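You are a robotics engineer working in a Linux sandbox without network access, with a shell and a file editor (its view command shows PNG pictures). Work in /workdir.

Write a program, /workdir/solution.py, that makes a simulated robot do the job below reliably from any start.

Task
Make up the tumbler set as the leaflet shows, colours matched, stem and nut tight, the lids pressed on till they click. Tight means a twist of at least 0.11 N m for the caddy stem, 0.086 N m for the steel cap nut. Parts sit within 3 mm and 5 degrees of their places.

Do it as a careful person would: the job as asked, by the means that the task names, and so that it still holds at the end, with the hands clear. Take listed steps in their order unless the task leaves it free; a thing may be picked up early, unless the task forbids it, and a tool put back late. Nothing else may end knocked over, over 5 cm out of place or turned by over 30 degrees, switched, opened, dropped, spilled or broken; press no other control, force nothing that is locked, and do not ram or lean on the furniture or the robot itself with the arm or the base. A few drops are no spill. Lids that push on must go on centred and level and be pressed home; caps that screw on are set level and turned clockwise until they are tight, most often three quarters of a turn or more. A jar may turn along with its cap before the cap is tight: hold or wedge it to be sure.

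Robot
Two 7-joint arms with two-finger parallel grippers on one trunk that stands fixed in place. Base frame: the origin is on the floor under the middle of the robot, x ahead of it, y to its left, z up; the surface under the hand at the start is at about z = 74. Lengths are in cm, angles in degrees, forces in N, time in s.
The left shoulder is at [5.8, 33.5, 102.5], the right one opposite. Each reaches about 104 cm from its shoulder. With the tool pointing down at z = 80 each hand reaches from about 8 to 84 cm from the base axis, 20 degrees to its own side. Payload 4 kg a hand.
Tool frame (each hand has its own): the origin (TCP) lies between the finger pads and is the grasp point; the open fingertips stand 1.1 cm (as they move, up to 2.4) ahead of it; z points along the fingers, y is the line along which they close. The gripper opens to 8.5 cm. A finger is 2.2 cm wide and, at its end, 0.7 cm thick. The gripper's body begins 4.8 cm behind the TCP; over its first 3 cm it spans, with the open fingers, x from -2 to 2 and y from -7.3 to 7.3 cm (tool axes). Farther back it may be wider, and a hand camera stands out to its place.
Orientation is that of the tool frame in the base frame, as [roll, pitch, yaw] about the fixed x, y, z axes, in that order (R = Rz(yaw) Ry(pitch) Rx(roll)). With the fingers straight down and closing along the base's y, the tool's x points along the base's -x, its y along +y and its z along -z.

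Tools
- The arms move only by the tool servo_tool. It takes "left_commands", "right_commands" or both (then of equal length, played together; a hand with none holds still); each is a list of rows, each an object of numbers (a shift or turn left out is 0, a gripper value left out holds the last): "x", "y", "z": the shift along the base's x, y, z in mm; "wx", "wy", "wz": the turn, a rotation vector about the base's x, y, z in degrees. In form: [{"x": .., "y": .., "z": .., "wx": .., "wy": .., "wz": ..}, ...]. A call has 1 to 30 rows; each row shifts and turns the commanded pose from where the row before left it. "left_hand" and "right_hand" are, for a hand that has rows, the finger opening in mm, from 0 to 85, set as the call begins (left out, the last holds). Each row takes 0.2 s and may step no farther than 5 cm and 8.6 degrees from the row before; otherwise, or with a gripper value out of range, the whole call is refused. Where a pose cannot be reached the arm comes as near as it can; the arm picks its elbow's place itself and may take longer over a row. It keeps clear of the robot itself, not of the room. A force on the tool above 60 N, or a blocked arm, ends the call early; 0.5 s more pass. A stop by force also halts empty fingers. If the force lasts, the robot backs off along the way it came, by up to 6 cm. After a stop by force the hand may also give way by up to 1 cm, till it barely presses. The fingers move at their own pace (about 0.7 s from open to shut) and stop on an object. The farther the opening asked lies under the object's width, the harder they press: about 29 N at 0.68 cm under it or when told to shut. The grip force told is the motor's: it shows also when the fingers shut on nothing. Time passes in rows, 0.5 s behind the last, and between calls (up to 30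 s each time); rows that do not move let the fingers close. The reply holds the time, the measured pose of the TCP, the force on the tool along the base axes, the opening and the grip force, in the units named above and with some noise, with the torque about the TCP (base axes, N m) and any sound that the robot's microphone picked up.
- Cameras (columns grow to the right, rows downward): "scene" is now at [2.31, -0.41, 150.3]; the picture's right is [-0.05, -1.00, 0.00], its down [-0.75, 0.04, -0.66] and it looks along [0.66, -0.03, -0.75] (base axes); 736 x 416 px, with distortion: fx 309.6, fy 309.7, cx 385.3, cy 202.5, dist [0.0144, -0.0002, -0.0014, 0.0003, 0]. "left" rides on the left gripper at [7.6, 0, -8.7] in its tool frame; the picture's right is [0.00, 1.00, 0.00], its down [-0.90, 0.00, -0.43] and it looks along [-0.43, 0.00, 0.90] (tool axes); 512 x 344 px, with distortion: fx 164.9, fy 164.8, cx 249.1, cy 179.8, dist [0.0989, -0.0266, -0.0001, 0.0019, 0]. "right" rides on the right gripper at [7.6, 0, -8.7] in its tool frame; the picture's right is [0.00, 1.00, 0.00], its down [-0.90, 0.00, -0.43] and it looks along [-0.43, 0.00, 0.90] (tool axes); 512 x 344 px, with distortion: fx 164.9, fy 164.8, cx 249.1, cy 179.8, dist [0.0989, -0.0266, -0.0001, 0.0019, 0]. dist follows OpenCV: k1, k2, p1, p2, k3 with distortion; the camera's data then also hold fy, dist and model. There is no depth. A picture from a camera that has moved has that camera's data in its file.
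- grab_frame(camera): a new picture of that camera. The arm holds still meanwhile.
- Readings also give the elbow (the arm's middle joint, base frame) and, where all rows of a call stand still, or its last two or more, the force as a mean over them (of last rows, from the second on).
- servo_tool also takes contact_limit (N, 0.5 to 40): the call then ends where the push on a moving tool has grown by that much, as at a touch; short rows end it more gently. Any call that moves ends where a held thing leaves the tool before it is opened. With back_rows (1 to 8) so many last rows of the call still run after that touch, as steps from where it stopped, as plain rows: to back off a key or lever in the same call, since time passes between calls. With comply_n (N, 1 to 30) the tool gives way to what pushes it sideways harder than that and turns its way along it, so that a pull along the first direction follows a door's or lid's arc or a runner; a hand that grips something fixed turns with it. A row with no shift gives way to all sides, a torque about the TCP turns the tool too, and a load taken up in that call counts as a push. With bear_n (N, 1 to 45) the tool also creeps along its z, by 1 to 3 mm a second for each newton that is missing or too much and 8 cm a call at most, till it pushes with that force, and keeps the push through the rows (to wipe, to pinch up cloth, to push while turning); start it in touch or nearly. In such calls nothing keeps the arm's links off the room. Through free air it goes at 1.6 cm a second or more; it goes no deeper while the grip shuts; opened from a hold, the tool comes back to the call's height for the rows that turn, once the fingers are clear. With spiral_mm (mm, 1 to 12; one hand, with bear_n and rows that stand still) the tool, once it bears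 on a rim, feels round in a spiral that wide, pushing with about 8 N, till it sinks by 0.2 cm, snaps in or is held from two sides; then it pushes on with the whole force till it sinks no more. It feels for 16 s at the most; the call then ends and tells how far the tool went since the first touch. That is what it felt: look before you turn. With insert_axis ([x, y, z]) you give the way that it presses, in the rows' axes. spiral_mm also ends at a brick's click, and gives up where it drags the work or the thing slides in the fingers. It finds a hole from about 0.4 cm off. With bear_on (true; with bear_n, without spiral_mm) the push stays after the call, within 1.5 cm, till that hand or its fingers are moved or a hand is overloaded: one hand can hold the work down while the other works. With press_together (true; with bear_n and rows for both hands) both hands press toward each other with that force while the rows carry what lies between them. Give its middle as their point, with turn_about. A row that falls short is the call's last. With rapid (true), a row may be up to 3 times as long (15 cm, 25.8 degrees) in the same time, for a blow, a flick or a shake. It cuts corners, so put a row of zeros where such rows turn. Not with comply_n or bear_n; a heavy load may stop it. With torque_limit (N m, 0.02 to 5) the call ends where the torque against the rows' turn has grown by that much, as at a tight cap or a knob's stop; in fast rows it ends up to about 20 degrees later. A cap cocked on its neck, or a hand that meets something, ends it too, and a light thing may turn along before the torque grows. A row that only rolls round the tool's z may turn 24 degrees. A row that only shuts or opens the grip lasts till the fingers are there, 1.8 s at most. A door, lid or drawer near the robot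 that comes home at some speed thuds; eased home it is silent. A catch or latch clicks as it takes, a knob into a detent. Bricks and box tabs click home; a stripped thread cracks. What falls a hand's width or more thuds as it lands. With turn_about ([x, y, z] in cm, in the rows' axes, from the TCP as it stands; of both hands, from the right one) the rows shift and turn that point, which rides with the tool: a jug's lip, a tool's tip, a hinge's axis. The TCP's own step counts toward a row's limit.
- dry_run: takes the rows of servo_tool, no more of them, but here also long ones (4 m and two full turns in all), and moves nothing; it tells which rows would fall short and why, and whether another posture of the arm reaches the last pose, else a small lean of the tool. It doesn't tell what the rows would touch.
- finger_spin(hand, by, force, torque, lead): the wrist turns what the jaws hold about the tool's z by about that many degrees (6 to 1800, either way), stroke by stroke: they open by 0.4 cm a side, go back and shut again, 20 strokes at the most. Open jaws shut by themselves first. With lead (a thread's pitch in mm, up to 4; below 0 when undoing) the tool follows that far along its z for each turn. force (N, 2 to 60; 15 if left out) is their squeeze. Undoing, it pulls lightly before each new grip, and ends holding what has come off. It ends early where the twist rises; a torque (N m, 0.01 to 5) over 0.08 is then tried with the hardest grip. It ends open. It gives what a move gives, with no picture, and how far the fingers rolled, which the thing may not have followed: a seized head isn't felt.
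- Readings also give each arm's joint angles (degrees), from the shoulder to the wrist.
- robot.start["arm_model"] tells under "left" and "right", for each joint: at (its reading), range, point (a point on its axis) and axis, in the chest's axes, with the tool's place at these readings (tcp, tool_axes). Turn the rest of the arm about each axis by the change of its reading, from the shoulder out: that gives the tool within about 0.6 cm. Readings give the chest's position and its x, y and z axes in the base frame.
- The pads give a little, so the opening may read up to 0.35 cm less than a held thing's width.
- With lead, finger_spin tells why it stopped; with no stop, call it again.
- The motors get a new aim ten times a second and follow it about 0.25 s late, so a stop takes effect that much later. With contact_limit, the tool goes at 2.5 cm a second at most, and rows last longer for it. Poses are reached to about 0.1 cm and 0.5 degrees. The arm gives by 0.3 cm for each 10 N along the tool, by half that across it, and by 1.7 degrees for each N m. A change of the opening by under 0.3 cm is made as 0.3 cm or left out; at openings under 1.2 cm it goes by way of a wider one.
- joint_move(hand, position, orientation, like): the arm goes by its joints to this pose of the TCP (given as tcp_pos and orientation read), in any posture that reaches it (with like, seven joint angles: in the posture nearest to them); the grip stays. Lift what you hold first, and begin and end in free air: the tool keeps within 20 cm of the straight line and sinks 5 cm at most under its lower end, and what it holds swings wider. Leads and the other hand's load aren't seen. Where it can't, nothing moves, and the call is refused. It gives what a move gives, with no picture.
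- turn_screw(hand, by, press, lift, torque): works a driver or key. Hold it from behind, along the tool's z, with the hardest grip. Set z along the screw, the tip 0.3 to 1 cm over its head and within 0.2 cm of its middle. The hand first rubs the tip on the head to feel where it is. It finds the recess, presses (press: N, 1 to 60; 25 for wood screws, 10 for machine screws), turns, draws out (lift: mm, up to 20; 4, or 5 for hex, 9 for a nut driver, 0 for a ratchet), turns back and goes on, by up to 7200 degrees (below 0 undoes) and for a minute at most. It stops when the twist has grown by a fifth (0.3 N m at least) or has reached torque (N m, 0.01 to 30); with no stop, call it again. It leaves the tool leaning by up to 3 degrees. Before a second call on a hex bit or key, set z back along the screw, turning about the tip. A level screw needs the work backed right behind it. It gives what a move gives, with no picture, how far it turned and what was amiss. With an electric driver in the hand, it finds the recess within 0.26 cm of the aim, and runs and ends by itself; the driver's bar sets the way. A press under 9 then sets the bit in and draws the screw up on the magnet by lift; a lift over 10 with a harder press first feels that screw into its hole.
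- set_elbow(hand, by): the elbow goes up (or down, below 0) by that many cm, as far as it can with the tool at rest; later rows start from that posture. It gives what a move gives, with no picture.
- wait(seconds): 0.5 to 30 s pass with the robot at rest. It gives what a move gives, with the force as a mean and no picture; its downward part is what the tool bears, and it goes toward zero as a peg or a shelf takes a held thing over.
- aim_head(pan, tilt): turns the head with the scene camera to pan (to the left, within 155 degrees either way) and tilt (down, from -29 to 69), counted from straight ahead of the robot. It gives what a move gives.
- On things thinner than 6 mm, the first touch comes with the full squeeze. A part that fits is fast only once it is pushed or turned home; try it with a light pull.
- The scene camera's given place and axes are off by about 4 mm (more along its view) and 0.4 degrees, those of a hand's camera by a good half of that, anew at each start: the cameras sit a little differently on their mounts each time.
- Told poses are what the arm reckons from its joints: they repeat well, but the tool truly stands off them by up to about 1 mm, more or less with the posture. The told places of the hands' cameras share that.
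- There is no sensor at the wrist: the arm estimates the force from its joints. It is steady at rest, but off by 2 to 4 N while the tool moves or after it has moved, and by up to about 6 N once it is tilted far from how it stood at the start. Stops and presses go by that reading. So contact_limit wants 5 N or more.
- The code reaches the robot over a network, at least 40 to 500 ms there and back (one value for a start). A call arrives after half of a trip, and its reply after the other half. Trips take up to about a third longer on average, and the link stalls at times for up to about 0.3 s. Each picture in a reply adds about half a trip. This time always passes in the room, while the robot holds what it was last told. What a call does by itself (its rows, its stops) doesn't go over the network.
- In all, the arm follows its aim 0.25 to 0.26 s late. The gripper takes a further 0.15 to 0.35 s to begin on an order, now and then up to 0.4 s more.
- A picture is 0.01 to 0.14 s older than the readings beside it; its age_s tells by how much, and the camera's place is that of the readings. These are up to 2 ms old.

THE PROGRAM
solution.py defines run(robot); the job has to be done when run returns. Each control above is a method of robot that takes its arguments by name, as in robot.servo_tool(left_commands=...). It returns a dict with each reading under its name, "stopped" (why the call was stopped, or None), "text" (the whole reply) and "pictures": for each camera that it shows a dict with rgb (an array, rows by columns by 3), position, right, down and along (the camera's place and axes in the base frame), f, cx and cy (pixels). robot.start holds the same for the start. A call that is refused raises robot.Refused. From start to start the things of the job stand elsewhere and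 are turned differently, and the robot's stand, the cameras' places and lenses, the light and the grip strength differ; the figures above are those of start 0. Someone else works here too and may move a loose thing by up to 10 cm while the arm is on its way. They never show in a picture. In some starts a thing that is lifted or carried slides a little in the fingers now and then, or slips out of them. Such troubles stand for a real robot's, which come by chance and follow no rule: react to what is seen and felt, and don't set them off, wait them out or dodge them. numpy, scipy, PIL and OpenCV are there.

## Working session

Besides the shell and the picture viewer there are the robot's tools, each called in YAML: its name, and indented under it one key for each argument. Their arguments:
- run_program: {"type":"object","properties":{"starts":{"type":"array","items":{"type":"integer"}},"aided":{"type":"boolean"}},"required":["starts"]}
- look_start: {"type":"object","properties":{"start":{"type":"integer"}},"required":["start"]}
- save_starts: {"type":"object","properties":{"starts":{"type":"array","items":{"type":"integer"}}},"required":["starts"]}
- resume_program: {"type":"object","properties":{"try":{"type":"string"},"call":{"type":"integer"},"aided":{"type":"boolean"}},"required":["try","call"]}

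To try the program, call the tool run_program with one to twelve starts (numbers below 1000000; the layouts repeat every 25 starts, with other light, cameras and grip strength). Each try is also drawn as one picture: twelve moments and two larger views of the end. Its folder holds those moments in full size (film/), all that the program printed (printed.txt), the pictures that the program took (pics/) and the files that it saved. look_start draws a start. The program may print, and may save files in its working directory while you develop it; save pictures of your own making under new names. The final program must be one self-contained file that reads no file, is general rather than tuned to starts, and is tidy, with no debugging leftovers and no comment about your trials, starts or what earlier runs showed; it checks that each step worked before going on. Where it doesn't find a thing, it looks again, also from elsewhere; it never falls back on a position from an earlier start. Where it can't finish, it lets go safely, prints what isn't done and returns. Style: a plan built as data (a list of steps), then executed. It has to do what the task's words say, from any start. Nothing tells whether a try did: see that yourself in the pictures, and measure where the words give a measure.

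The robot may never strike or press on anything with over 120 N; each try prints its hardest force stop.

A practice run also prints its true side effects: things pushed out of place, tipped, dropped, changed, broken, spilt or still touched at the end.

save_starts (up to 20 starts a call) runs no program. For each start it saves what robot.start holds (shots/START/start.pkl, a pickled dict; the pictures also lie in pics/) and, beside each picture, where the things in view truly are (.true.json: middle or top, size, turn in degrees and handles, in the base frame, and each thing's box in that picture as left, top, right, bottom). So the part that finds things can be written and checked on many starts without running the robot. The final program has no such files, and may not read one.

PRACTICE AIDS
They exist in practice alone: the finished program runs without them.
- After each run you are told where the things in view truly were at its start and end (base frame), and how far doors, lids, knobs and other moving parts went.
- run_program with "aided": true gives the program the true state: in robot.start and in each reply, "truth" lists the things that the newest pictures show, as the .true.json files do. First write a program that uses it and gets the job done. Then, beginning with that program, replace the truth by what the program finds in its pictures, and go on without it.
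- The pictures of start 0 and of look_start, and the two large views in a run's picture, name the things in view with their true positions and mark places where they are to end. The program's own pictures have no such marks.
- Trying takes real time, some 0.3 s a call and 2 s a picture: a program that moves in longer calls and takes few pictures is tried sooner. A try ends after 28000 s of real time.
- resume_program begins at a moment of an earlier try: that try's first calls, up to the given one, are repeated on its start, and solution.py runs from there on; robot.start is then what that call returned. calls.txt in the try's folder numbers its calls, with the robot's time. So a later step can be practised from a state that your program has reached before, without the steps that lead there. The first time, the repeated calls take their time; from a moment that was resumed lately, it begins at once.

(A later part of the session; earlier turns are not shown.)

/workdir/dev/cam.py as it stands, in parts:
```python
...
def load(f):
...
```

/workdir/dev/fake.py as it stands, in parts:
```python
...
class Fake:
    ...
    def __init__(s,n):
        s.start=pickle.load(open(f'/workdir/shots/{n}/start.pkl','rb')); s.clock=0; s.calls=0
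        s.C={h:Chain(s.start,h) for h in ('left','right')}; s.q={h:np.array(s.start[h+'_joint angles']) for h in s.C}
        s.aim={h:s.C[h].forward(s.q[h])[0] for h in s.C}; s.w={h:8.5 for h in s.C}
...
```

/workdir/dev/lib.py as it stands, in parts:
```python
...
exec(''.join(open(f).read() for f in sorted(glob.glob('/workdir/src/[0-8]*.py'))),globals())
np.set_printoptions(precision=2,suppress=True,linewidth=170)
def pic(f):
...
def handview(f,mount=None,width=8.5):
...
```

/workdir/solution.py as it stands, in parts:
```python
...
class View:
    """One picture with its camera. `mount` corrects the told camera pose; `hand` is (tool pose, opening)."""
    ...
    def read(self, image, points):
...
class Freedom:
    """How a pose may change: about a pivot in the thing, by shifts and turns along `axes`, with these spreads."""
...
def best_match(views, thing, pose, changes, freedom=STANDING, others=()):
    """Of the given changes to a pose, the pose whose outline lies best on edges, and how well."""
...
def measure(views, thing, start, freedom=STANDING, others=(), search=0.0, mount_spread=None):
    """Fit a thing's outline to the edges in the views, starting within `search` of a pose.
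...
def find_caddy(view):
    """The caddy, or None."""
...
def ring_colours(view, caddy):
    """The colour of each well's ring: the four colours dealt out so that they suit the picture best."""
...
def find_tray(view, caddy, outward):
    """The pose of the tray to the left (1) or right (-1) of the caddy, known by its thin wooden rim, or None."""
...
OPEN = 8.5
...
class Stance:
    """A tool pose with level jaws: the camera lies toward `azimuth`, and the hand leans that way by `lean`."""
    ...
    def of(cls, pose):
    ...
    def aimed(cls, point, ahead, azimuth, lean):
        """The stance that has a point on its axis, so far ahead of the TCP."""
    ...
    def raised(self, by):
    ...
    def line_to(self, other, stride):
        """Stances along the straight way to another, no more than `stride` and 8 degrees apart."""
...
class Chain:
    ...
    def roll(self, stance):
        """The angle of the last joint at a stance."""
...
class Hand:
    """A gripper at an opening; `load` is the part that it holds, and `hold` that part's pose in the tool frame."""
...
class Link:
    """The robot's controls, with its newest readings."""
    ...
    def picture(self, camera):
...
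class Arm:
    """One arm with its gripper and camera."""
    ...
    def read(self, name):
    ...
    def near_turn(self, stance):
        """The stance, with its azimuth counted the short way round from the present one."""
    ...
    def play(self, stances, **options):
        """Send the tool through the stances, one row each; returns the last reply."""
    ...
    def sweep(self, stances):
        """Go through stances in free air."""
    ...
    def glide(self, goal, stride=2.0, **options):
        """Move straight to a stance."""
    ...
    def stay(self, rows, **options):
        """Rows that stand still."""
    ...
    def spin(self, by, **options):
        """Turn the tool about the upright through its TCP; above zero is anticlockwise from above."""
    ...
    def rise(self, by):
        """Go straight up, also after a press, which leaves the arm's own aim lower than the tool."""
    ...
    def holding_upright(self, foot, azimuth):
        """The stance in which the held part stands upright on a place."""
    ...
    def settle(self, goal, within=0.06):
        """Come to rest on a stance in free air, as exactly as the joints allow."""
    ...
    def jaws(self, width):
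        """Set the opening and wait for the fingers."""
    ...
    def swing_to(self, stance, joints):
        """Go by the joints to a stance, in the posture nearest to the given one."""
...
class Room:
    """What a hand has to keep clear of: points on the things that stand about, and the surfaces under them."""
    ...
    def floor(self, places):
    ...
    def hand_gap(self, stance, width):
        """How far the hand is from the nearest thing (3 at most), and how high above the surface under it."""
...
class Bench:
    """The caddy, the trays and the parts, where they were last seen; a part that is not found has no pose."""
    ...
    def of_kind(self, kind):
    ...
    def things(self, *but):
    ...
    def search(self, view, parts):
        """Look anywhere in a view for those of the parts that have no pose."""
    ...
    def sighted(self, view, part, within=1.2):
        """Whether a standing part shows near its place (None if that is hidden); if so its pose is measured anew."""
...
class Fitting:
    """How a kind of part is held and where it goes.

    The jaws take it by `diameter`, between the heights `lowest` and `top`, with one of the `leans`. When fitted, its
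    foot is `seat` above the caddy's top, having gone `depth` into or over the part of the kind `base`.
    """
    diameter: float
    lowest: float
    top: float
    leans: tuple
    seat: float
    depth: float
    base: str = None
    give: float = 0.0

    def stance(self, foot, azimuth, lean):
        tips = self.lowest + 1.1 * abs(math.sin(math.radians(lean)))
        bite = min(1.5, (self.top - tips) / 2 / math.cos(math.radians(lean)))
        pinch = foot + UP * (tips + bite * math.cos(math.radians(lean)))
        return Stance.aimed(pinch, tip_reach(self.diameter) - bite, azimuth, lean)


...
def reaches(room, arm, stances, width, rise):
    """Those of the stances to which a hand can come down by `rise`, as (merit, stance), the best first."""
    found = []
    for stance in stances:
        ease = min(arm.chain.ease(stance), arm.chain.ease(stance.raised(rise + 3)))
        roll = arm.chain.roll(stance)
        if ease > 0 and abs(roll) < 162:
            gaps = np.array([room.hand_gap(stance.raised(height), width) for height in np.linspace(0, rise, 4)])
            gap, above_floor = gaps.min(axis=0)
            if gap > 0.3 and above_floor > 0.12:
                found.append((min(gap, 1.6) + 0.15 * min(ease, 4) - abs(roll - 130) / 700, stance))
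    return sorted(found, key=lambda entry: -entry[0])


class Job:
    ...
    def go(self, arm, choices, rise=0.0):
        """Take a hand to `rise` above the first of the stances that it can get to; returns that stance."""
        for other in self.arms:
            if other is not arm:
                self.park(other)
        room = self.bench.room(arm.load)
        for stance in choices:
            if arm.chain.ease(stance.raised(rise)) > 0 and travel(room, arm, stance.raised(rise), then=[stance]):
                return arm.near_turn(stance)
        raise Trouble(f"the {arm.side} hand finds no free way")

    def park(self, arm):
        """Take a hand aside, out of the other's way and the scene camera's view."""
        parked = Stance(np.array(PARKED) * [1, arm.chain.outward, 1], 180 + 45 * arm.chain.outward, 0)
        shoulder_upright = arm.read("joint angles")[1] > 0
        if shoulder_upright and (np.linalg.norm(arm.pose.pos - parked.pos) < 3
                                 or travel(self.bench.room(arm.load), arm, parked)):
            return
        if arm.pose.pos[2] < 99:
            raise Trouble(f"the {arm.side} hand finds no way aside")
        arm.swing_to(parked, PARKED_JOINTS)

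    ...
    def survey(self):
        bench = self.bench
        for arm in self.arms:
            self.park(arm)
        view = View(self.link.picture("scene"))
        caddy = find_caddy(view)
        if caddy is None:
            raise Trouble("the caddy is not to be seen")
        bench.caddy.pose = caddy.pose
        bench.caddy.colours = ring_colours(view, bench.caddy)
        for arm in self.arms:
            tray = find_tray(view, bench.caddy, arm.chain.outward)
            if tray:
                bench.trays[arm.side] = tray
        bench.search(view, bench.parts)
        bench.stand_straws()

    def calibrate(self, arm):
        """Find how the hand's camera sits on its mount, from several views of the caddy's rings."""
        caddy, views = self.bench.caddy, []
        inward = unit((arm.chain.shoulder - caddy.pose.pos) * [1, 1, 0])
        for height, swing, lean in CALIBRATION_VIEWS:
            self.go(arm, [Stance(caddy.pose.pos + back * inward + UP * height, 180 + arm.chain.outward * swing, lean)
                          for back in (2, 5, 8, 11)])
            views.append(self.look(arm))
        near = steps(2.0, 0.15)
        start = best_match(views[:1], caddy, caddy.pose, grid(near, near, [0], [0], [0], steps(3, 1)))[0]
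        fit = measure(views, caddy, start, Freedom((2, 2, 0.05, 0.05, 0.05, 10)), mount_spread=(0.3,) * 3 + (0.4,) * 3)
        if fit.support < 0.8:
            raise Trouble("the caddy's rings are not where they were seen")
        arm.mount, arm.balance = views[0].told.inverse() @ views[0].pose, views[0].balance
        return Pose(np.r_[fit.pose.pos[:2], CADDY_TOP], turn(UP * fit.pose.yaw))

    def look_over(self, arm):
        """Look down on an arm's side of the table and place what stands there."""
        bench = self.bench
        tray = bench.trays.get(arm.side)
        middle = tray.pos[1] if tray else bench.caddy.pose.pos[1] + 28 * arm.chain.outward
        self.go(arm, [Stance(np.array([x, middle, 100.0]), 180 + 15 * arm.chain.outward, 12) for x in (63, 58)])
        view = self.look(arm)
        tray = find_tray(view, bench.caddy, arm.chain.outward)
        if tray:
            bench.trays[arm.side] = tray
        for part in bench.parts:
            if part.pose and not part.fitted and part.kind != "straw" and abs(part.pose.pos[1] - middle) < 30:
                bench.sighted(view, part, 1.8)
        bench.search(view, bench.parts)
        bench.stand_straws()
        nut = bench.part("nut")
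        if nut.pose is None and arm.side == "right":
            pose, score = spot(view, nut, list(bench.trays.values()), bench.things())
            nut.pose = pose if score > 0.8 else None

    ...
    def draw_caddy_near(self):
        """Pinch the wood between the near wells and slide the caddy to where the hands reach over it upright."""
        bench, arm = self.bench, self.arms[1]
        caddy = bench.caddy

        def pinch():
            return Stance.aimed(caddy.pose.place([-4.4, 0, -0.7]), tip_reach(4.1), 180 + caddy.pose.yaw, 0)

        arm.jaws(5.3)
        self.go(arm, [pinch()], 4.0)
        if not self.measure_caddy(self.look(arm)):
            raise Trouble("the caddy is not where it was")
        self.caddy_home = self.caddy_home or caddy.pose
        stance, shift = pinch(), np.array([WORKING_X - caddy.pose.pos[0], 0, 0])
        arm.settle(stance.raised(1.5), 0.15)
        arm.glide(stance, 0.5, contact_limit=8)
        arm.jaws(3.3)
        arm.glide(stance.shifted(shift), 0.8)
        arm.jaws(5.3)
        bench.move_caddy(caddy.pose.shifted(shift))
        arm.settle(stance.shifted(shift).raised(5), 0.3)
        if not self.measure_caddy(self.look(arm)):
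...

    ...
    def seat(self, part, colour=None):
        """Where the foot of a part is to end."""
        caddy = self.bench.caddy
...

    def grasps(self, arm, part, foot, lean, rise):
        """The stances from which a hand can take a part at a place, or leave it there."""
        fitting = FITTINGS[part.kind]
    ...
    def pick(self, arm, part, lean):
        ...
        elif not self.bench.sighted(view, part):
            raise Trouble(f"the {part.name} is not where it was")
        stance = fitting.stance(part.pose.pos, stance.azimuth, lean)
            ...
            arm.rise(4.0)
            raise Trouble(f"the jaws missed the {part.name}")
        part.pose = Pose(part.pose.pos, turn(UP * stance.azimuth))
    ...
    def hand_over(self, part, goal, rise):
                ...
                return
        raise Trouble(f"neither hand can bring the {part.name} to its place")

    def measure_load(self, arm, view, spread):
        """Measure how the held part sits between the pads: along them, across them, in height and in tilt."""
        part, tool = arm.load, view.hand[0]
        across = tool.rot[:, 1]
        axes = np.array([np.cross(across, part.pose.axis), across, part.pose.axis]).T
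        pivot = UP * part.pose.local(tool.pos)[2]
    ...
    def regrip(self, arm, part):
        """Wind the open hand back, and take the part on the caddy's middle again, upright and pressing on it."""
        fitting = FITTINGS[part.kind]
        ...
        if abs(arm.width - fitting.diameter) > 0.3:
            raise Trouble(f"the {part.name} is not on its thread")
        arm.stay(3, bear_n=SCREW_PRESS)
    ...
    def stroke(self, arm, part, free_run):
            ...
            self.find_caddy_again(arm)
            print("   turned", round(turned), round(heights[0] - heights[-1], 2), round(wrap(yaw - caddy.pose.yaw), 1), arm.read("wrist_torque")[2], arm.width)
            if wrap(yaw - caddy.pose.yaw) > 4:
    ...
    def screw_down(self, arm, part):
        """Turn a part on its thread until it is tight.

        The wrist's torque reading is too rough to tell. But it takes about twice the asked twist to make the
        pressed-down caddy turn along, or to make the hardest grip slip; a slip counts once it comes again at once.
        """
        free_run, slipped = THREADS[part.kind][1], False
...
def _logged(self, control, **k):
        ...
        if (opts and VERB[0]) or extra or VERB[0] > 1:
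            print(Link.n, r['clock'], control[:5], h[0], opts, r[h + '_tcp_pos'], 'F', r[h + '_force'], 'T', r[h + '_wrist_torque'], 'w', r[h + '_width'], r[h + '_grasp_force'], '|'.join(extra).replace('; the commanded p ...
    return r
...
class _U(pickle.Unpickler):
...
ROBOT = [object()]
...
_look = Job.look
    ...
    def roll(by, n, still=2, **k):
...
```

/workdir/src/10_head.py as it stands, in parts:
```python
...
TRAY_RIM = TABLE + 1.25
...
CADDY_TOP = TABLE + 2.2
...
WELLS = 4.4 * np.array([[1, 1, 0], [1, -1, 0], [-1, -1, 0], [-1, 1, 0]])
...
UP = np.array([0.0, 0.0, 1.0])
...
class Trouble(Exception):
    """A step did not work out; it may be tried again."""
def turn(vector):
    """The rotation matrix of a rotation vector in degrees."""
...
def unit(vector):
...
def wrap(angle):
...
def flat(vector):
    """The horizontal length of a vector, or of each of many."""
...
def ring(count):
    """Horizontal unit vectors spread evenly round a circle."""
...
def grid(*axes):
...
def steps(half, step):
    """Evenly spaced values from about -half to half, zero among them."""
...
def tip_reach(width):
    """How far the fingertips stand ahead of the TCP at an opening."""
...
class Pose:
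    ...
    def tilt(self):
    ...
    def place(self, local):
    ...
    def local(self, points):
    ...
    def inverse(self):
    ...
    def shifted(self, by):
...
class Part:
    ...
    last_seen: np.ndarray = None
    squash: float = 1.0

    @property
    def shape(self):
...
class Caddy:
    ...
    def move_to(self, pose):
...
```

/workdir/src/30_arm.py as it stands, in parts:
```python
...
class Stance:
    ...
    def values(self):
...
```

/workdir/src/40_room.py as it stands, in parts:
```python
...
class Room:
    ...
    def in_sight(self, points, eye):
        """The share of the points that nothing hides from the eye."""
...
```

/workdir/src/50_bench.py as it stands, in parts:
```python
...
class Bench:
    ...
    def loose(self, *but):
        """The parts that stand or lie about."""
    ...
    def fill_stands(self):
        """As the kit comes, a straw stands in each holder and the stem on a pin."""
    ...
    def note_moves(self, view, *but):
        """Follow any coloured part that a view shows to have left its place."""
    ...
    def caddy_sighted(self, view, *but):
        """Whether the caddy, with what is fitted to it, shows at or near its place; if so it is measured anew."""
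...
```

```bash
cd /workdir && cat > src/60_job.py <<'E'


# ----------------------------------------------------------------------------------------------
# How the parts are handled
# ----------------------------------------------------------------------------------------------

@dataclass(frozen=True)
class Fitting:
    """How a kind of part is held and where it goes.

    The jaws take it by `diameter`, which may `give`, between the heights `lowest` and `top`, with one of the `leans`.
    When fitted, its foot is `seat` above the caddy's top, having gone `depth` into or over the part of the kind
    `base`. Until it is screwed or pressed home, it stands `proud` of its seat.
    """
    diameter: float
    lowest: float
    top: float
    leans: tuple
    seat: float
    depth: float
    base: str = None
    proud: float = 0.0
    give: float = 0.0

    def stance(self, foot, azimuth, lean):
        tips = self.lowest + 1.1 * abs(math.sin(math.radians(lean)))
        bite = min(1.5, (self.top - tips) / 2 / math.cos(math.radians(lean)))
        pinch = foot + UP * (tips + bite * math.cos(math.radians(lean)))
        return Stance.aimed(pinch, tip_reach(self.diameter) - bite, azimuth, lean)


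FITTINGS = {
    "stem": Fitting(1.8, 11.7, 15.0, (0, 8, 15, 25), -0.1, 1.2, proud=0.5),
    "grip": Fitting(4.4, 0.3, 1.8, (0, 10, 20), 14.9, 2.9, "stem"),
    "nut": Fitting(1.94, 0.4, 1.3, (0,), 16.7, 1.1, "stem", proud=0.6),
    "boot": Fitting(5.0, 1.2, 2.6, (12, 18, 24), -1.0, 1.0, give=1.6),
    "tumbler": Fitting(4.2, 6.5, 9.5, (10, 18, 26, 0), -0.6, 2.2, "boot"),
    "lid": Fitting(4.4, 0.65, 1.7, (0, 8, 15, 22), 8.2, 0.7, "tumbler", proud=0.1),
    "straw": Fitting(1.2, 11.0, 14.2, (20, 10, 30, 0, -10, 40, 50), -0.1, 10.0, "lid"),
}
THREADS = {"stem": (0.125, 1330), "nut": (0.1, 2030)}  # pitch, and the degrees for which the thread surely runs free
SCREW_PRESS = 8.0
STROKE, LONG_STEP, SHORT_STEP = 270.0, 90.0, 16.0
LID_PRESSES = (20, 30, 38, 45)
PRESSING_WIDTH = 1.3
SLACK = 1.8
LIFT = 4.0
HOVER = 1.5
PARKED = (42.0, 52.0, 104.0)
PARKED_JOINTS = (-75, 34, -79, 89, 33, 84, 130)
USUAL_ROLL = 130.0
WORKING_X = 58.0
CALIBRATION_VIEWS = ((12, 0, 5), (5, 0, 30), (7, 55, 10), (7, 110, 0))


def reaches(room, arm, stances, width, rise, target, roll=USUAL_ROLL):
    """Those of the stances to which a hand can come down by `rise`, as (merit, stance), the best first.

    A good one has room round the hand and within its reach, shows the target to the camera, and is near the `roll`.
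    """
    found = []
    for stance in stances:
        ease = min(arm.chain.ease(stance), arm.chain.ease(stance.raised(rise + 1)))
        if ease > 0 and abs(arm.chain.roll(stance)) < 162:
            gaps = np.array([room.hand_gap(stance.raised(height), width) for height in np.linspace(0, rise, 4)])
            gap, above_floor = gaps.min(axis=0)
            if gap > 0.3 and above_floor > 0.12:
                sight = room.in_sight(target + 2 * ring(8), stance.raised(rise).pose.place(arm.seat.pos))
                found.append((min(gap, 1.6) + 0.15 * min(ease, 4) + sight - abs(arm.chain.roll(stance) - roll) / 700,
                              stance))
    return sorted(found, key=lambda entry: -entry[0])


class Job:
    def __init__(self, robot):
        self.link = Link(robot)
        self.arms = [Arm(self.link, side) for side in ("left", "right")]
        self.bench = Bench()
        self.turned = {kind: 0.0 for kind in THREADS}

    # -- moving about

    def go(self, arm, choices, rise=0.0):
        """Take a hand to `rise` above the first of the stances that it can get to; returns that stance."""
        for other in self.arms:
            if other is not arm:
                self.park(other)
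        room = self.bench.room(arm.load)
        within_reach = [stance for stance in choices
                        if arm.chain.ease(stance.raised(rise)) > 0 and abs(arm.chain.roll(stance.raised(rise))) < 166]
        for stance in within_reach[:4]:
            corners = room.route(arm.hand, Stance.of(arm.aim), stance.raised(rise))
            LOG("route", arm.side, corners and [c.values.round().astype(int).tolist() for c in corners])
            if corners:
                arm.sweep(corners)
                arm.settle(corners[-1], within=0.3)
                return arm.near_turn(stance)
        raise Trouble(f"the {arm.side} hand finds no free way")

    def park(self, arm):
        """Take a hand aside, out of the other's way and the scene camera's view."""
        parked = Stance(np.array(PARKED) * [1, arm.chain.outward, 1], 180 + 45 * arm.chain.outward, 0)
        if arm.read("joint angles")[1] > 0:
            if np.linalg.norm(arm.pose.pos - parked.pos) < 3:
                return
            corners = self.bench.room(arm.load).route(arm.hand, Stance.of(arm.aim), parked)
            if corners:
                return arm.sweep(corners)
        if arm.pose.pos[2] < 99:
            raise Trouble(f"the {arm.side} hand finds no way aside")
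        arm.swing_to(parked, PARKED_JOINTS)

    def nearest_arm(self, place):
        return min(self.arms, key=lambda arm: flat(arm.pose.pos - place))

    # -- looking over the table

    def scene_view(self):
        for arm in self.arms:
            self.park(arm)
        return View(self.link.picture("scene"))

    def survey(self):
        """Take in the whole table from the head."""
        bench = self.bench = Bench()
        view = self.scene_view()
        caddy = find_caddy(view)
        if caddy is None:
            raise Trouble("the caddy is not to be seen")
        bench.caddy.pose = caddy.pose
        bench.caddy.colours = ring_colours(view, bench.caddy)
        for arm in self.arms:
            tray = find_tray(view, bench.caddy, arm.chain.outward)
            if tray:
                bench.trays[arm.side] = tray
        bench.search(view, bench.parts)
        bench.fill_stands()

    def calibrate(self, arm):
        """Find how the hand's camera sits on its mount, from several views of the caddy's rings."""
        caddy, views = self.bench.caddy, []
        inward = unit((arm.chain.shoulder - caddy.pose.pos) * [1, 1, 0])
        for height, swing, lean in CALIBRATION_VIEWS:
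            self.go(arm, [Stance(caddy.pose.pos + back * inward + UP * height, 180 + arm.chain.outward * swing, lean)
                          for back in (2, 5, 8, 11)])
            views.append(arm.look())
        near = steps(2.0, 0.15)
        start = best_match(views[:1], caddy, caddy.pose, grid(near, near, [0], [0], [0], steps(3, 1)))[0]
        fit = measure(views, caddy, start, Freedom((2, 2, 0.05, 0.05, 0.05, 10)), mount_spread=(0.3,) * 3 + (0.4,) * 3)
        LOG("calibrate", arm.side, fit.pose.pos - caddy.pose.pos, round(fit.support, 2))
        if fit.support < 0.8:
            raise Trouble("the caddy's rings are not where they were seen")
        arm.mount, arm.balance = views[0].told.inverse() @ views[0].pose, views[0].balance
        return Pose(np.r_[fit.pose.pos[:2], CADDY_TOP], turn(UP * fit.pose.yaw))

    def look_over(self, arm):
        """Look down on an arm's side of the table and place what stands there."""
        bench = self.bench
        tray = bench.trays.get(arm.side)
        middle = tray.pos[1] if tray else bench.caddy.pose.pos[1] + 28 * arm.chain.outward
        self.go(arm, [Stance(np.array([x, middle, 100.0]), 180 + 15 * arm.chain.outward, 12) for x in (63, 58)])
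        view = arm.look()
        tray = find_tray(view, bench.caddy, arm.chain.outward)
        if tray:
            bench.trays[arm.side] = tray
        for part in bench.loose():
            if part.kind not in ("straw", "pin") and abs(part.pose.pos[1] - middle) < 30:
                bench.sighted(view, part, 1.8)
        bench.note_moves(view)
        bench.search(view, bench.parts)
        return view

    def get_bearings(self):
        """Find the kit, calibrate the hand cameras on it, and draw the caddy near."""
        left, right = self.arms
        self.survey()
        bench, pose = self.bench, self.calibrate(right)
        shift = pose.pos - bench.caddy.pose.pos
        for part in bench.loose():
            part.pose = part.pose.shifted(shift)
        bench.trays = {side: tray.shifted(shift) for side, tray in bench.trays.items()}
        bench.caddy.pose = pose
        view = self.look_over(right)
        bench.fill_stands()
        pose, score = spot(view, bench.part("nut"), list(bench.trays.values()), bench.things())
        bench.part("nut").pose = pose if score > 0.8 else None
        self.draw_caddy_near(right)
        self.calibrate(left)
        self.look_over(left)
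        LOG("missing", [part.name for part in bench.parts if part.pose is None])

    def check_caddy(self, arm):
        view = arm.look()
        if not self.bench.caddy_sighted(view):
            raise Trouble("the caddy is not where it was")
        return view

    def draw_caddy_near(self, arm):
        """Pinch the wood between the near wells and slide the caddy to where the hands reach over it upright."""
        caddy = self.bench.caddy

        def pinch():
            return Stance.aimed(caddy.pose.place([-4.4, 0, -0.7]), tip_reach(4.1), 180 + caddy.pose.yaw, 0)

        if caddy.pose.pos[0] < WORKING_X + 1.5:
            return
        arm.jaws(5.3)
        self.go(arm, [pinch()], LIFT)
        self.check_caddy(arm)
        stance, shift = pinch(), np.array([WORKING_X - caddy.pose.pos[0], 0, 0])
        arm.settle(stance.raised(1.5), 0.15)
        arm.glide(stance, 0.5, contact_limit=8)
        arm.jaws(3.3)
        arm.glide(stance.shifted(shift), 0.8)
        arm.jaws(5.3)
        caddy.move_to(caddy.pose.shifted(shift))
        arm.settle(stance.shifted(shift).raised(5), 0.3)
        self.check_caddy(arm)

    def find(self, part):
        """Look for a part that is not where it was thought to be."""
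        for arm in sorted(self.arms, key=lambda arm: arm is not self.nearest_arm(part.last_seen if part.last_seen is not None else np.array([60, -20, 0]))):
            view = self.look_over(arm)
            if part.kind == "nut":
                pose, score = spot(view, part, list(self.bench.trays.values()), self.bench.things())
                part.pose = pose if score > 0.8 else None
            if part.pose:
                return
        self.bench.search(self.scene_view(), [part])
        if part.pose is None:
            raise Trouble(f"the {part.name} is not to be found")

    # -- picking up and putting down

    def grasps(self, arm, part, foot, lean, rise, roll=USUAL_ROLL):
        """The stances from which a hand can take a part at a place, or leave it there."""
        fitting = FITTINGS[part.kind]
        stacked = [other for other in self.bench.parts if other.pose and flat(other.pose.pos - foot) < 1.0]
        stances = [arm.holding_upright(foot, azimuth) if arm.load is part else fitting.stance(foot, azimuth, lean)
                   for azimuth in range(0, 360, 10)]
        return reaches(self.bench.room(part, *stacked), arm, stances, fitting.diameter + SLACK, rise,
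                       foot + UP * min(fitting.top, rise), roll)

    def choose_grasp(self, part, source, goal, rise, leans=None):
        """The arm and its stances, the best first, that take a part from one place to `rise` above another; or None."""
        fitting, choices = FITTINGS[part.kind], []
        for arm in self.arms:
            for rank, lean in enumerate(leans or fitting.leans):
                leaving = self.grasps(arm, part, goal, lean, rise)
                taking = leaving and self.grasps(arm, part, source, lean, LIFT, arm.chain.roll(leaving[0][1]))
                if len(taking) > 1 and len(leaving) > 1:
                    choices.append((0.12 * rank - taking[1][0] - leaving[1][0], arm, taking, leaving[0][1]))
        for _, arm, taking, leave in sorted(choices, key=lambda choice: choice[0])[:4]:
            take = taking[0][1]
            hand = Hand(arm.chain, fitting.diameter, part, take.pose.inverse() @ Pose(source))
            if self.bench.room(part).route(hand, take.raised(LIFT), leave.raised(rise)):
                return arm, [stance for _, stance in taking]
        return None

    def carry_to(self, arm, foot, rise):
        """Take the held part to `rise` above a place, upright; returns the azimuth there."""
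        grasps = self.grasps(arm, arm.load, foot, None, rise, arm.read("joint angles")[6])
        return self.go(arm, [stance for _, stance in grasps], rise).azimuth

    def sight_before_taking(self, arm, part):
        """Measure a standing part from just above it; returns whether it is still at its place."""
        bench, view, before = self.bench, arm.look(), part.pose
        bench.note_moves(view, part)
        if part.kind == "straw":
            fit = measure([view], part, before, Freedom((1, 1, 0.001, 2, 2, 0.001)), bench.things(part), 0.5)
            LOG("straw", fit.pose.pos - before.pos, round(fit.pose.tilt, 1), round(fit.support, 2), low=not fit.good)
            part.pose = fit.pose if fit.good else None
        elif not (bench.sighted(view, part) or bench.sighted(view, part, 11.0, 0.75)):
            part.pose = None
        if part.pose is None:
            part.last_seen = before.pos
            raise Trouble(f"the {part.name} is not where it was")
        LOG("sight", part.name, part.pose.pos - before.pos, low=flat(part.pose.pos - before.pos) > 0.6)
        return flat(part.pose.pos - before.pos) < 1.0

    def pick(self, arm, part, stances):
        """Take a standing part from one of the stances and lift it, unless it turns out to have been moved."""
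        fitting = FITTINGS[part.kind]
        arm.jaws(OPEN)
        stance = self.go(arm, stances, LIFT)
        if not self.sight_before_taking(arm, part):
            return
        stance = fitting.stance(part.pose.pos, stance.azimuth, stance.lean)
        arm.jaws(fitting.diameter + SLACK)
        arm.glide(stance.raised(0.5), 0.6, contact_limit=10)
        if arm.pose.pos[2] > stance.pos[2] + 0.9:
            raise Trouble(f"the fingers met something on their way to the {part.name}")
        arm.settle(stance)
        arm.jaws(0)
        LOG("grip", part.name, arm.side, stance.values, arm.width, arm.read("grasp_force"))
        if not fitting.diameter - fitting.give - 0.45 < arm.width < fitting.diameter + 0.3:
            raise Trouble(f"the jaws missed the {part.name}")
        part.pose = Pose(part.pose.pos, turn(UP * stance.azimuth))
        part.squash = min(1.0, (arm.width + 0.1) / fitting.diameter) if fitting.give else 1.0
        arm.load, arm.hold, arm.held_width = part, arm.pose.inverse() @ part.pose, arm.width
        arm.hold.pos[1] = 0.0
        self.measure_load(arm, arm.look(), (0.3, 0.03, 0.001, 0.001, 0.001))
        arm.play(stance.line_to(stance.raised(1.0), 0.3) + stance.raised(1.0).line_to(stance.raised(LIFT), 0.6))

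    def fetch(self, part, goal, rise):
        """Get a part into a hand that can take it to the goal; returns that arm."""
        for _ in range(5):
            for arm in self.arms:
                if arm.load is part:
                    return arm
            if part.pose is None:
                self.find(part)
            choice = self.choose_grasp(part, part.pose.pos, goal, rise)
            if choice:
                self.pick(choice[0], part, choice[1])
            else:
                self.hand_over(part, goal, rise)
        raise Trouble(f"the {part.name} does not get into a hand")

    def free_spots(self, part):
        """Level places with room round them, where a part can stand."""
        room = self.bench.room(part)
        spots = grid(np.arange(52.0, 76, 2), self.bench.caddy.pose.pos[1] + np.arange(-36.0, 37, 2), [0])
        spots[:, 2] = room.floor(spots)
        reach = part.shape.radius + 1.5
        level = np.all([room.floor(spots + reach * spoke) == spots[:, 2] for spoke in ring(12)], axis=0)
        tall = room.points[room.points[:, 2] > TRAY_RIM + 0.1]
        return [spot for spot in spots[level & (spots[:, 2] < CADDY_TOP)]
                if flat(tall - spot).min() > part.shape.radius + 2.5 and flat(room.points - spot).min() > reach]

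    def hand_over(self, part, goal, rise):
        """Move a part to a free spot from which a hand can take it to the goal."""
        spots = sorted(self.free_spots(part), key=lambda spot: max(flat(spot - arm.chain.shoulder) for arm in self.arms))
        for spot in spots[:12] if part.kind != "straw" else []:
            choice = self.choose_grasp(part, part.pose.pos, spot, HOVER, (0, 10, 20, 30))
            if choice and self.choose_grasp(part, spot, goal, rise):
                LOG("hand over", part.name, spot, low=True)
                self.pick(choice[0], part, choice[1])
                if choice[0].load:
                    self.put_down(choice[0], spot)
                return
        raise Trouble(f"neither hand can bring the {part.name} to its place")

    def measure_load(self, arm, view, spread=(0.1, 0.03, 0.1, 0.3, 1.0), slid=False):
        """Measure how the held part sits between the pads: along them, across them, in height and in tilt.

        If it may have `slid`, it is also looked for farther from where it sat.
        """
        part, tool = arm.load, view.hand[0]
        across = tool.rot[:, 1]
        axes = np.array([np.cross(across, part.pose.axis), across, part.pose.axis]).T
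        freedom = Freedom(spread + (0.001,), axes, UP * part.pose.local(tool.pos)[2])
        others = self.bench.things(part, self.bench.caddy)
        fit = measure([view], part, part.pose, freedom, others)
        LOG("load", part.name, round(fit.support, 2), fit.points, (fit.pose.pos - part.pose.pos) @ axes, round(fit.pose.tilt, 2), low=np.linalg.norm(fit.pose.pos - part.pose.pos) > 0.25 or not fit.good)
        if slid:
            slides = grid(steps(0.9, 0.15), [0], np.arange(-1.5, 0.7, 0.15), [0], steps(16, 1), [0])
            start = best_match([view], part, part.pose, slides, freedom, others)[0]
            far = measure([view], part, start, replace(freedom, spread=(0.3, 0.03, 0.3, 0.3, 3, 0.001)), others)
            LOG("  far", round(far.support, 2), far.points, (far.pose.pos - part.pose.pos) @ axes, round(far.pose.tilt, 2), low=far.support > fit.support + 0.15)
            fit = far if far.support > fit.support + 0.15 else fit
        if fit.good:
            part.pose, arm.hold = fit.pose, tool.inverse() @ fit.pose

    def let_go(self, arm):
        """Open the jaws and leave the part where it is."""
        part, arm.load = arm.load, None
        part.pose, part.squash = Pose((arm.pose @ arm.hold).pos), 1.0
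        arm.jaws(FITTINGS[part.kind].diameter + SLACK)

    def put_down(self, arm, spot):
        part, azimuth = arm.load, self.carry_to(arm, spot, HOVER)
        self.measure_load(arm, arm.look(), slid=True)
        stance = arm.holding_upright(spot, azimuth)
        arm.settle(stance.raised(0.6), 0.2)
        arm.glide(stance.raised(-0.3), 0.1, contact_limit=5)
        self.let_go(arm)
        part.pose.pos[2] = spot[2]
        arm.rise(LIFT)

    # -- fitting

    def fitted(self, kind, well):
        """The part of a kind that is fitted at a well, or in the middle if that is None."""
        caddy = self.bench.caddy
        middle = caddy.pose.pos if well is None else caddy.pose.place(WELLS[well])
        return next((part for part in caddy.parts if part.kind == kind and flat(part.pose.pos - middle) < 2), None)

    def seat(self, kind, well):
        """Where the foot of a part is to end."""
        fitting, caddy = FITTINGS[kind], self.bench.caddy
        if fitting.base:
            base = self.fitted(fitting.base, well)
            middle = base.pose.place(UP * (fitting.seat + fitting.depth - FITTINGS[base.kind].seat))
        else:
            middle = caddy.pose.pos if well is None else caddy.pose.place(WELLS[well])
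        return np.r_[middle[:2], CADDY_TOP + fitting.seat]

    def part_for(self, kind, well):
        """The loose part that belongs at a well; of the straws, one that is at hand."""
        bench = self.bench
        if kind != "straw":
            return bench.part(kind, None if well is None else bench.caddy.colours[well])
        straws = [straw for straw in bench.of_kind(kind) if straw not in bench.caddy.parts]
        return max(straws, key=lambda straw: (any(arm.load is straw for arm in self.arms),
                                              straw.pose.pos[1] if straw.pose else -math.inf))

    def measure_fitted(self, view, part, spread):
        """Measure a fitted part near its pose; returns whether it shows there."""
        freedom = Freedom((spread, spread, spread, 0.5, 0.5, 0.001))
        fit = measure([view], part, part.pose, freedom, self.bench.things(part), search=spread)
        LOG("fitted", part.name, fit.pose.pos - part.pose.pos, round(fit.pose.tilt, 1), round(fit.support, 2), fit.points, low=fit.support < 0.55 or np.linalg.norm(fit.pose.pos - part.pose.pos) > 0.25)
        if fit.good:
            part.pose = fit.pose
        return fit.good

    def line_up(self, arm, well, azimuth, miss):
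        """Measure the held part and its seat, and hold it just over that seat, `miss` toward the camera."""
        part, fitting, view = arm.load, FITTINGS[arm.load.kind], arm.look()
        self.measure_load(arm, view, slid=True)
        if not self.bench.caddy_sighted(view):
            raise Trouble("the caddy is not where it was")
        if fitting.base:
            self.measure_fitted(view, self.fitted(fitting.base, well), 0.08)
        seated = arm.holding_upright(self.seat(part.kind, well) + turn(UP * azimuth)[:, 0] * miss, azimuth)
        arm.settle(seated.raised(fitting.depth + 0.4))
        return seated

    def lower(self, arm, seated):
        """Lower the held part onto its seat; returns whether it went in, and if not, lifts it again."""
        fitting = FITTINGS[arm.load.kind]
        entered = seated.raised(max(fitting.depth - 1.0, fitting.proud - 0.4))
        if not arm.glide(entered, 0.15, contact_limit=6)["stopped"] and fitting.depth > 1.5:
            arm.glide(seated.raised(-0.3), 0.4, contact_limit=6)
        short = arm.pose.pos[2] - seated.pos[2] - fitting.proud
        LOG("lower", arm.load.name, round(short, 2), low=not -0.2 < short < 0.2)
        if short < min((fitting.depth - fitting.proud) / 2, 0.8):
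            return True
        arm.rise(fitting.depth - fitting.proud - short + HOVER)
        return False

    def fit(self, kind, well=None):
        """Bring a part to its seat and leave it there."""
        bench, fitting, part = self.bench, FITTINGS[kind], self.part_for(kind, well)
        arm = self.fetch(part, self.seat(kind, well), fitting.depth + HOVER)
        azimuth = self.carry_to(arm, self.seat(kind, well), fitting.depth + HOVER)
        if not any(self.lower(arm, self.line_up(arm, well, azimuth, miss)) for miss in (0, 0, 0.25, -0.25, 0.5, -0.5)):
            raise Trouble(f"the {part.name} does not go in")
        self.let_go(arm)
        part.pose = Pose(self.seat(kind, well) + UP * fitting.proud)
        arm.rise(3.0)
        if not self.measure_fitted(arm.look(), part, 0.15):
            part.last_seen, part.pose = part.pose.pos, None
            raise Trouble(f"the {part.name} is not in its seat")
        bench.caddy.parts.append(part)

    def press_lid(self, well):
        """Press on the middle of a lid with the fingertips until it clicks."""
        lid = self.fitted("lid", well)
        arm = self.nearest_arm(lid.pose.pos)
        top = lid.pose.place(UP * lid.shape.height)
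        stances = [Stance.aimed(top, tip_reach(PRESSING_WIDTH), azimuth, lean)
                   for lean in (0, 8, 16) for azimuth in range(0, 360, 10)]
        stances = [stance.shifted(-1.1 * np.sign(stance.lean) * stance.pose.rot[:, 0]) for stance in stances]
        room = self.bench.room(lid, self.fitted("tumbler", well))
        found = reaches(room, arm, stances, PRESSING_WIDTH, 2.0, top, arm.read("joint angles")[6])
        arm.jaws(PRESSING_WIDTH)
        stance = self.go(arm, [entry[1] for entry in sorted(found, key=lambda entry: 0.04 * entry[1].lean - entry[0])], 2.0)
        self.check_caddy(arm)
        stance = stance.shifted(lid.pose.place(UP * lid.shape.height) - top)
        arm.settle(stance.raised(0.6), 0.15)
        arm.glide(stance.raised(-0.5), 0.15, contact_limit=5)
        short = arm.pose.pos[2] - stance.pos[2]
        for force in LID_PRESSES if abs(short) < 0.4 else ():
            if lid.clicked:
                break
            lid.clicked = "snap" in arm.stay(4, bear_n=force, insert_axis=[0, 0, -1])["text"]
            LOG("press", lid.name, round(short, 2), force, arm.read("force"), lid.clicked, low=lid.clicked)
        arm.rise(3.0)
        if not lid.clicked:
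            raise Trouble(f"the {lid.name} does not click")

    # -- screwing

    def regrip(self, arm, part):
        """Wind the open hand back, and take the part on the caddy's middle again, upright and pressing on it."""
        def stance(rise):
            foot = self.bench.caddy.pose.pos + UP * (fitting.seat + rise)
            return fitting.stance(foot, arm.stance.azimuth, 0)

        fitting = FITTINGS[part.kind]
        arm.glide(stance(1.1 + fitting.proud))
        arm.spin(150 + arm.chain.outward * arm.read("joint angles")[6])
        self.check_caddy(arm)
        arm.settle(stance(0.1))
        arm.spin(-8)
        arm.jaws(0)
        if abs(arm.width - fitting.diameter) > 0.3:
            raise Trouble(f"the {part.name} is not on its thread")
        arm.stay(3, bear_n=SCREW_PRESS)

    def stroke(self, arm, part):
        """Turn the held part clockwise, in short steps once the thread's free run is over, until something else gives.

        Returns how far the hand turned and what gave: "caddy" if that turned along, "grip" if the jaws slipped
        (at which the hand sinks faster than the thread), else None.
        """
        caddy, fitting, (pitch, free_run) = self.bench.caddy, FITTINGS[part.kind], THREADS[part.kind]
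        yaw, turned, heights = caddy.pose.yaw, 0.0, [arm.pose.pos[2]]
        while turned < STROKE - SHORT_STEP:
            step = np.clip(free_run - self.turned[part.kind], SHORT_STEP, min(LONG_STEP, STROKE - turned))
            azimuth = arm.stance.azimuth
            arm.spin(-step, bear_n=SCREW_PRESS, torque_limit=0.5)
            step_made = max((azimuth - arm.stance.azimuth + 10) % 360 - 10, 5)
            turned, self.turned[part.kind] = turned + step_made, self.turned[part.kind] + step_made
            heights = (heights[-5:] if step == SHORT_STEP else heights[-1:]) + [arm.pose.pos[2] + pitch * turned / 360]
            proud = max(fitting.proud - pitch * self.turned[part.kind] / 360, 0)
            part.pose = Pose(caddy.pose.pos + UP * (fitting.seat + proud))
            self.check_caddy(arm)
            LOG("   turned", round(self.turned[part.kind]), round(heights[0] - heights[-1], 2), round(wrap(yaw - caddy.pose.yaw), 1), arm.read("wrist_torque")[2], arm.width, arm.read("grasp_force"))
            if wrap(yaw - caddy.pose.yaw) > 4:
                return turned, "caddy"
            if heights[0] - heights[-1] > (0.1 if step == SHORT_STEP else 0.2):
                return turned, "grip"
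        return turned, None

    def screw_down(self, kind):
        """Turn a part on its thread until it is tight.

        The wrist's torque reading is too rough to tell. But it takes about twice the asked twist to make the
        pressed-down caddy turn along, or to make the hardest grip slip; a slip counts once it comes again at once.
        """
        part, fitting, slipped = self.fitted(kind, None), FITTINGS[kind], False
        stances = [fitting.stance(part.pose.pos, azimuth, 0) for azimuth in range(0, 360, 30)]
        arm = max(self.arms, key=lambda arm: min(arm.chain.ease(stances[0].raised(3)), 2) - flat(arm.pose.pos - part.pose.pos) / 100)
        arm.jaws(fitting.diameter + SLACK)
        if flat(arm.pose.pos - part.pose.pos) > 2:
            self.go(arm, sorted(stances, key=lambda stance: abs(arm.chain.roll(stance))), LIFT)
        for _ in range(16):
            self.regrip(arm, part)
            turned, gave = self.stroke(arm, part)
            arm.jaws(fitting.diameter + SLACK)
            arm.rise(1.0)
            LOG("stroke", kind, round(self.turned[kind]), gave, low=gave)
            if gave == "caddy" or gave and slipped and turned < 7 * SHORT_STEP:
                break
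            slipped = gave == "grip"
        else:
            raise Trouble(f"the {kind} does not get tight")
        arm.rise(3.0)
        part.pose = Pose(self.seat(kind, None))
        if not self.measure_fitted(arm.look(), part, 0.15) or part.pose.pos[2] > CADDY_TOP + fitting.seat + 0.3:
            raise Trouble(f"the {kind} is not down on its seat")

    # -- getting clear

    def back_off(self):
        """Let go of anything that is not a load, and lift the hands away from what they may touch."""
        for arm in self.arms:
            arm.aim = arm.pose
            if not arm.load and arm.read("grasp_force") > 5:
                arm.jaws(min(arm.width + SLACK, OPEN))
            if self.bench.room(arm.load).gap(arm.hand, arm.stance) < 1.5 and arm.chain.ease(arm.stance.raised(3)) > 0:
                arm.rise(3.0)

    def withdraw(self):
        for arm in self.arms:
            self.park(arm)
E
cat > src/70_plan.py <<'E'


# ----------------------------------------------------------------------------------------------
# The plan
# ----------------------------------------------------------------------------------------------

@dataclass(frozen=True)
class Step:
    aim: str
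    action: object
    arguments: tuple = ()


WELL_NAMES = ("far left", "far right", "near right", "near left")
TRIES = 5


def make_plan():
    plan = [Step("find the kit and draw the caddy near", Job.get_bearings),
            Step("set the stem on its stud", Job.fit, ("stem",)),
            Step("screw the stem tight", Job.screw_down, ("stem",)),
            Step("slide the grip on", Job.fit, ("grip",)),
            Step("set the cap nut on", Job.fit, ("nut",)),
            Step("screw the cap nut tight", Job.screw_down, ("nut",))]
    for kind in ("boot", "tumbler", "lid", "straw"):
        for well, name in enumerate(WELL_NAMES):
            plan.append(Step(f"put the {name} {kind} in", Job.fit, (kind, well)))
            if kind == "lid":
                plan.append(Step(f"press the {name} lid till it clicks", Job.press_lid, (well,)))
    return plan + [Step("take the hands away", Job.withdraw)]


def carry_out(job, step):
    """Try a step until it works; returns whether it did."""
    for attempt in range(TRIES):
        try:
            if attempt:
                job.back_off()
            step.action(job, *step.arguments)
            return True
        except Trouble as trouble:
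            print(f"{step.aim}: {trouble}")
    return False


def run(robot):
    job, plan = Job(robot), make_plan()
    for index, step in enumerate(plan):
        if not carry_out(job, step):
            print("Not done:", "; ".join(left.aim for left in plan[index:]))
            return
    print("The tumbler set is made up.")
E
python - <<'E'
p='/workdir/src/10_head.py'; s=open(p).read()
s=s.replace("    squash: float = 1.0\n","    squash: float = 1.0\n    clicked: bool = False\n"); open(p,'w').write(s)
E
cat > dev/tail_run.py <<'E'

# ---------------- dev helpers -----------------
import pickle, time, io, os
np.set_printoptions(precision=2, suppress=True, linewidth=200)
_LOG = open('log.txt', 'a'); _print = print; ROBOT = [object()]; Link.n = 0; CLOCK = [0]
def LOG(*a, low=False):
    _print('!' if low else ' ', Link.n, round(CLOCK[0]), *a, file=_LOG, flush=True)
def print(*a):
    LOG('PRINT', *a, low=True); _print(Link.n, *[str(x)[:150] for x in a])
_call = Link.call
def _logged(self, control, **k):
    r = _call(self, control, **k); Link.n += 1; CLOCK[0] = r.get('clock', CLOCK[0])
    if control != 'grab_frame':
        h = k.get('hand') or ('left' if 'left_commands' in k else 'right')
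        extra = [l for l in r['text'].split('\n') if not l.startswith(('clock', 'left_', 'right_', 'chest', 'head', 'truth')) and 'joints allow' not in l]
        opts = {a: b for a, b in k.items() if not a.endswith('commands') and a not in ('hand', 'like', 'position', 'orientation')}
        txt = '|'.join(extra).replace('; the commanded pose now lies on the row\'s line, as far along as the tool got', '').replace('the force on the tool changed by as much as was asked', 'touch')[:170]
        LOG('    .', control[:5], h[0], opts or '', r[h + '_tcp_pos'], 'F', r[h + '_force'], 'w', r[h + '_width'], r[h + '_grasp_force'], txt, low=bool(txt) and not txt.endswith(('touch', 'snap')))
    return r
Link.call = _logged
KINDS = ('Job', 'Bench', 'Arm', 'Link', 'Chain', 'Pose', 'Part', 'Caddy', 'Stance', 'View')
class _P(pickle.Pickler):
    def persistent_id(self, o):
        if o is ROBOT[0]: return 'robot'
        if isinstance(o, type) and globals().get(o.__name__) is o and o.__name__ in KINDS: return o.__name__
class _U(pickle.Unpickler):
    def persistent_load(self, n): return ROBOT[0] if n == 'robot' else globals()[n]
def dump(o, name):
    with open(name, 'wb') as f: _P(f).dump(o)
def undump(name):
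    with open(name, 'rb') as f: return _U(f).load()
def checkpoint(job, tag):
    job.link.readings.pop('pictures', None); job.n = Link.n; dump(job, f'ck_{tag}.pkl'); LOG('CHECKPOINT', tag)
def restore(robot, path):
    ROBOT[0] = robot; job = undump('/workdir/runs/' + path); Link.n = job.n; JOB[0] = job; return job
JOB = [None]; _look = Arm.look
def _saved_look(arm):
    v = _look(arm)
    dump(dict(pic=arm.link.readings['pictures'][arm.side], mount=arm.mount, balance=arm.balance, hand=v.hand, bench=JOB[0].bench, load=arm.load, hold=arm.hold, truth=arm.link.readings.get('truth')), f'v{Link.n:03d}.pkl')
    return v
Arm.look = _saved_look
_carry_out = carry_out
def carry_out(job, step):
    JOB[0] = job; ROBOT[0] = job.link.robot; k = make_plan().index(step)
    checkpoint(job, f'{k:02d}'); LOG('STEP', k, step.aim, 'cpu', round(time.process_time()))
    return _carry_out(job, step)
def go_on(robot, path, last=99):
    job = restore(robot, path)
    for step in make_plan()[int(path[-6:-4]):last + 1]:
        if not carry_out(job, step): print('gave up'); break
    return job
E
cat > dev/build.sh <<'E'
#!/bin/bash
# usage: build.sh [tail files...]   (no tails: final build, LOG lines stripped)
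cd /workdir
if [ $# -eq 0 ]; then cat src/[0-9]*.py | grep -v '^ *LOG(' > solution.py; else cat src/[0-9]*.py "$@" > solution.py; fi
python -m py_compile solution.py
E
sed -i 's#^np.set_printoptions#def LOG(*a,low=False):\n    if VERBOSE[0]: print(*a)\nVERBOSE=[0]\nnp.set_printoptions#' dev/lib.py
cat > dev/t_plan.py <<'E'
import sys; sys.path.insert(0,'/workdir/dev')
from fake import *
import lib
def look(arm):
    if arm.load: arm.load.pose=arm.pose@arm.hold
Arm.look=look
class J(Job):
    def check_caddy(s,arm): pass
    def sight_before_taking(s,arm,part): s.f.gripw=FITTINGS[part.kind].diameter; return True
    def measure_load(s,*a,**k): pass
    def measure_fitted(s,*a): return True
    def let_go(s,arm):
        p=arm.load; s.log+=f' {p.colour[0]}{p.kind[0]}:{arm.side[0]}{arm.stance.lean:.0f}/{arm.stance.azimuth%360:.0f}'; Job.let_go(s,arm)
    def hand_over(s,*a): s.log+=' *'; Job.hand_over(s,*a)
Bench.caddy_sighted=lambda *a:True
st=Fake.servo_tool
def servo(s,**k):
    for h in s.C:
        if k.get(h+'_hand')==0: k[h+'_hand']=10*s.gripw
    r=st(s,**k); r['text']='snap'; r.update({h+'_grasp_force':0 for h in s.C}); return r
Fake.servo_tool=servo
rt=Room.route; T=[]
def route(*a):
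    t=time.process_time(); r=rt(*a); T.append((round(time.process_time()-t,1),r and len(r))); return r
Room.route=route
for n in map(int,[a for a in sys.argv[1:] if a!='-v']):
    VERBOSE[0]='-v' in sys.argv; T.clear()
    t0=time.time(); f=Fake(n); f.scene=pic(f'/workdir/runs/005_start{n}/x_scene.pkl'); job=J(f); job.f=f; job.log=''; job.survey(); b=job.bench
    b.part('nut').pose=spot(handview(f'/workdir/runs/005_start{n}/x_r0.pkl'),b.part('nut'),list(b.trays.values()),b.things())[0]
    try:
        for arm in job.arms[::-1]:
            inward = unit((arm.chain.shoulder - b.caddy.pose.pos) * [1, 1, 0])
            for height, swing, lean in CALIBRATION_VIEWS:
                job.go(arm, [Stance(b.caddy.pose.pos + back * inward + UP * height, 180 + arm.chain.outward * swing, lean) for back in (2, 5, 8, 11)])
            if arm.side=='right': job.draw_caddy_near(arm)
        for step in make_plan()[1:]:
            if step.action is Job.screw_down: continue
            try: step.action(job,*step.arguments)
            except Trouble as e:
                job.log+=f' [{step.aim}: {e}]'
                if step.action is Job.fit:
                    part=job.part_for(step.arguments[0],(step.arguments+(None,))[1]); part.pose=Pose(job.seat(part.kind,(step.arguments+(None,))[1])); b.caddy.parts.append(part)
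                for a in job.arms: a.load=None
    except Trouble as e: job.log+=f' [{e}]'
    print(n,job.log,f'calls {f.calls} clock {f.clock:.0f} cpu {time.time()-t0:.0f} routes {len(T)} {sum(t for t,_ in T):.0f}s', [t for t in T if t[0]>3 or not t[1]],flush=True)
E
export OMP_NUM_THREADS=1 OPENBLAS_NUM_THREADS=1; timeout 500 python dev/t_plan.py 4 -v | grep -v "^lower\|^press\|^grip" | cut -c1-420 | tail -62
```

```text
Traceback (most recent call last):
  File "/workdir/dev/t_plan.py", line 28, in <module>
    t0=time.time(); f=Fake(n); f.scene=pic(f'/workdir/runs/005_start{n}/x_scene.pkl'); job=J(f); job.f=f; job.log=''; job.survey(); b=job.bench
                                                                                                                      ~~~~~~~~~~^^
  File "<string>", line 1254, in survey
  File "<string>", line 1248, in scene_view
  File "<string>", line 1239, in park
  File "<string>", line 921, in swing_to
  File "<string>", line 790, in call
  File "/workdir/dev/fake.py", line 47, in joint_move
    s.q[hand]=np.array(like,float); s.aim[hand]=Pose(np.array(position),Rotation.from_euler('xyz',orientation,degrees=True).as_matrix()); s.ik(hand,s.aim[hand]); s.ik(hand,s.aim[hand]); return s.reply()
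                                                                                                                                          ~~~~^^^^^^^^^^^^^^^^^^
  File "/workdir/dev/fake.py", line 24, in ik
    t,J=C.forward(q); m=np.r_[(g.pos-t.pos)/100,Rotation.from_matrix(g.rot@t.rot.T).as_rotvec()]
    ^^^
ValueError: too many values to unpack (expected 2)
```

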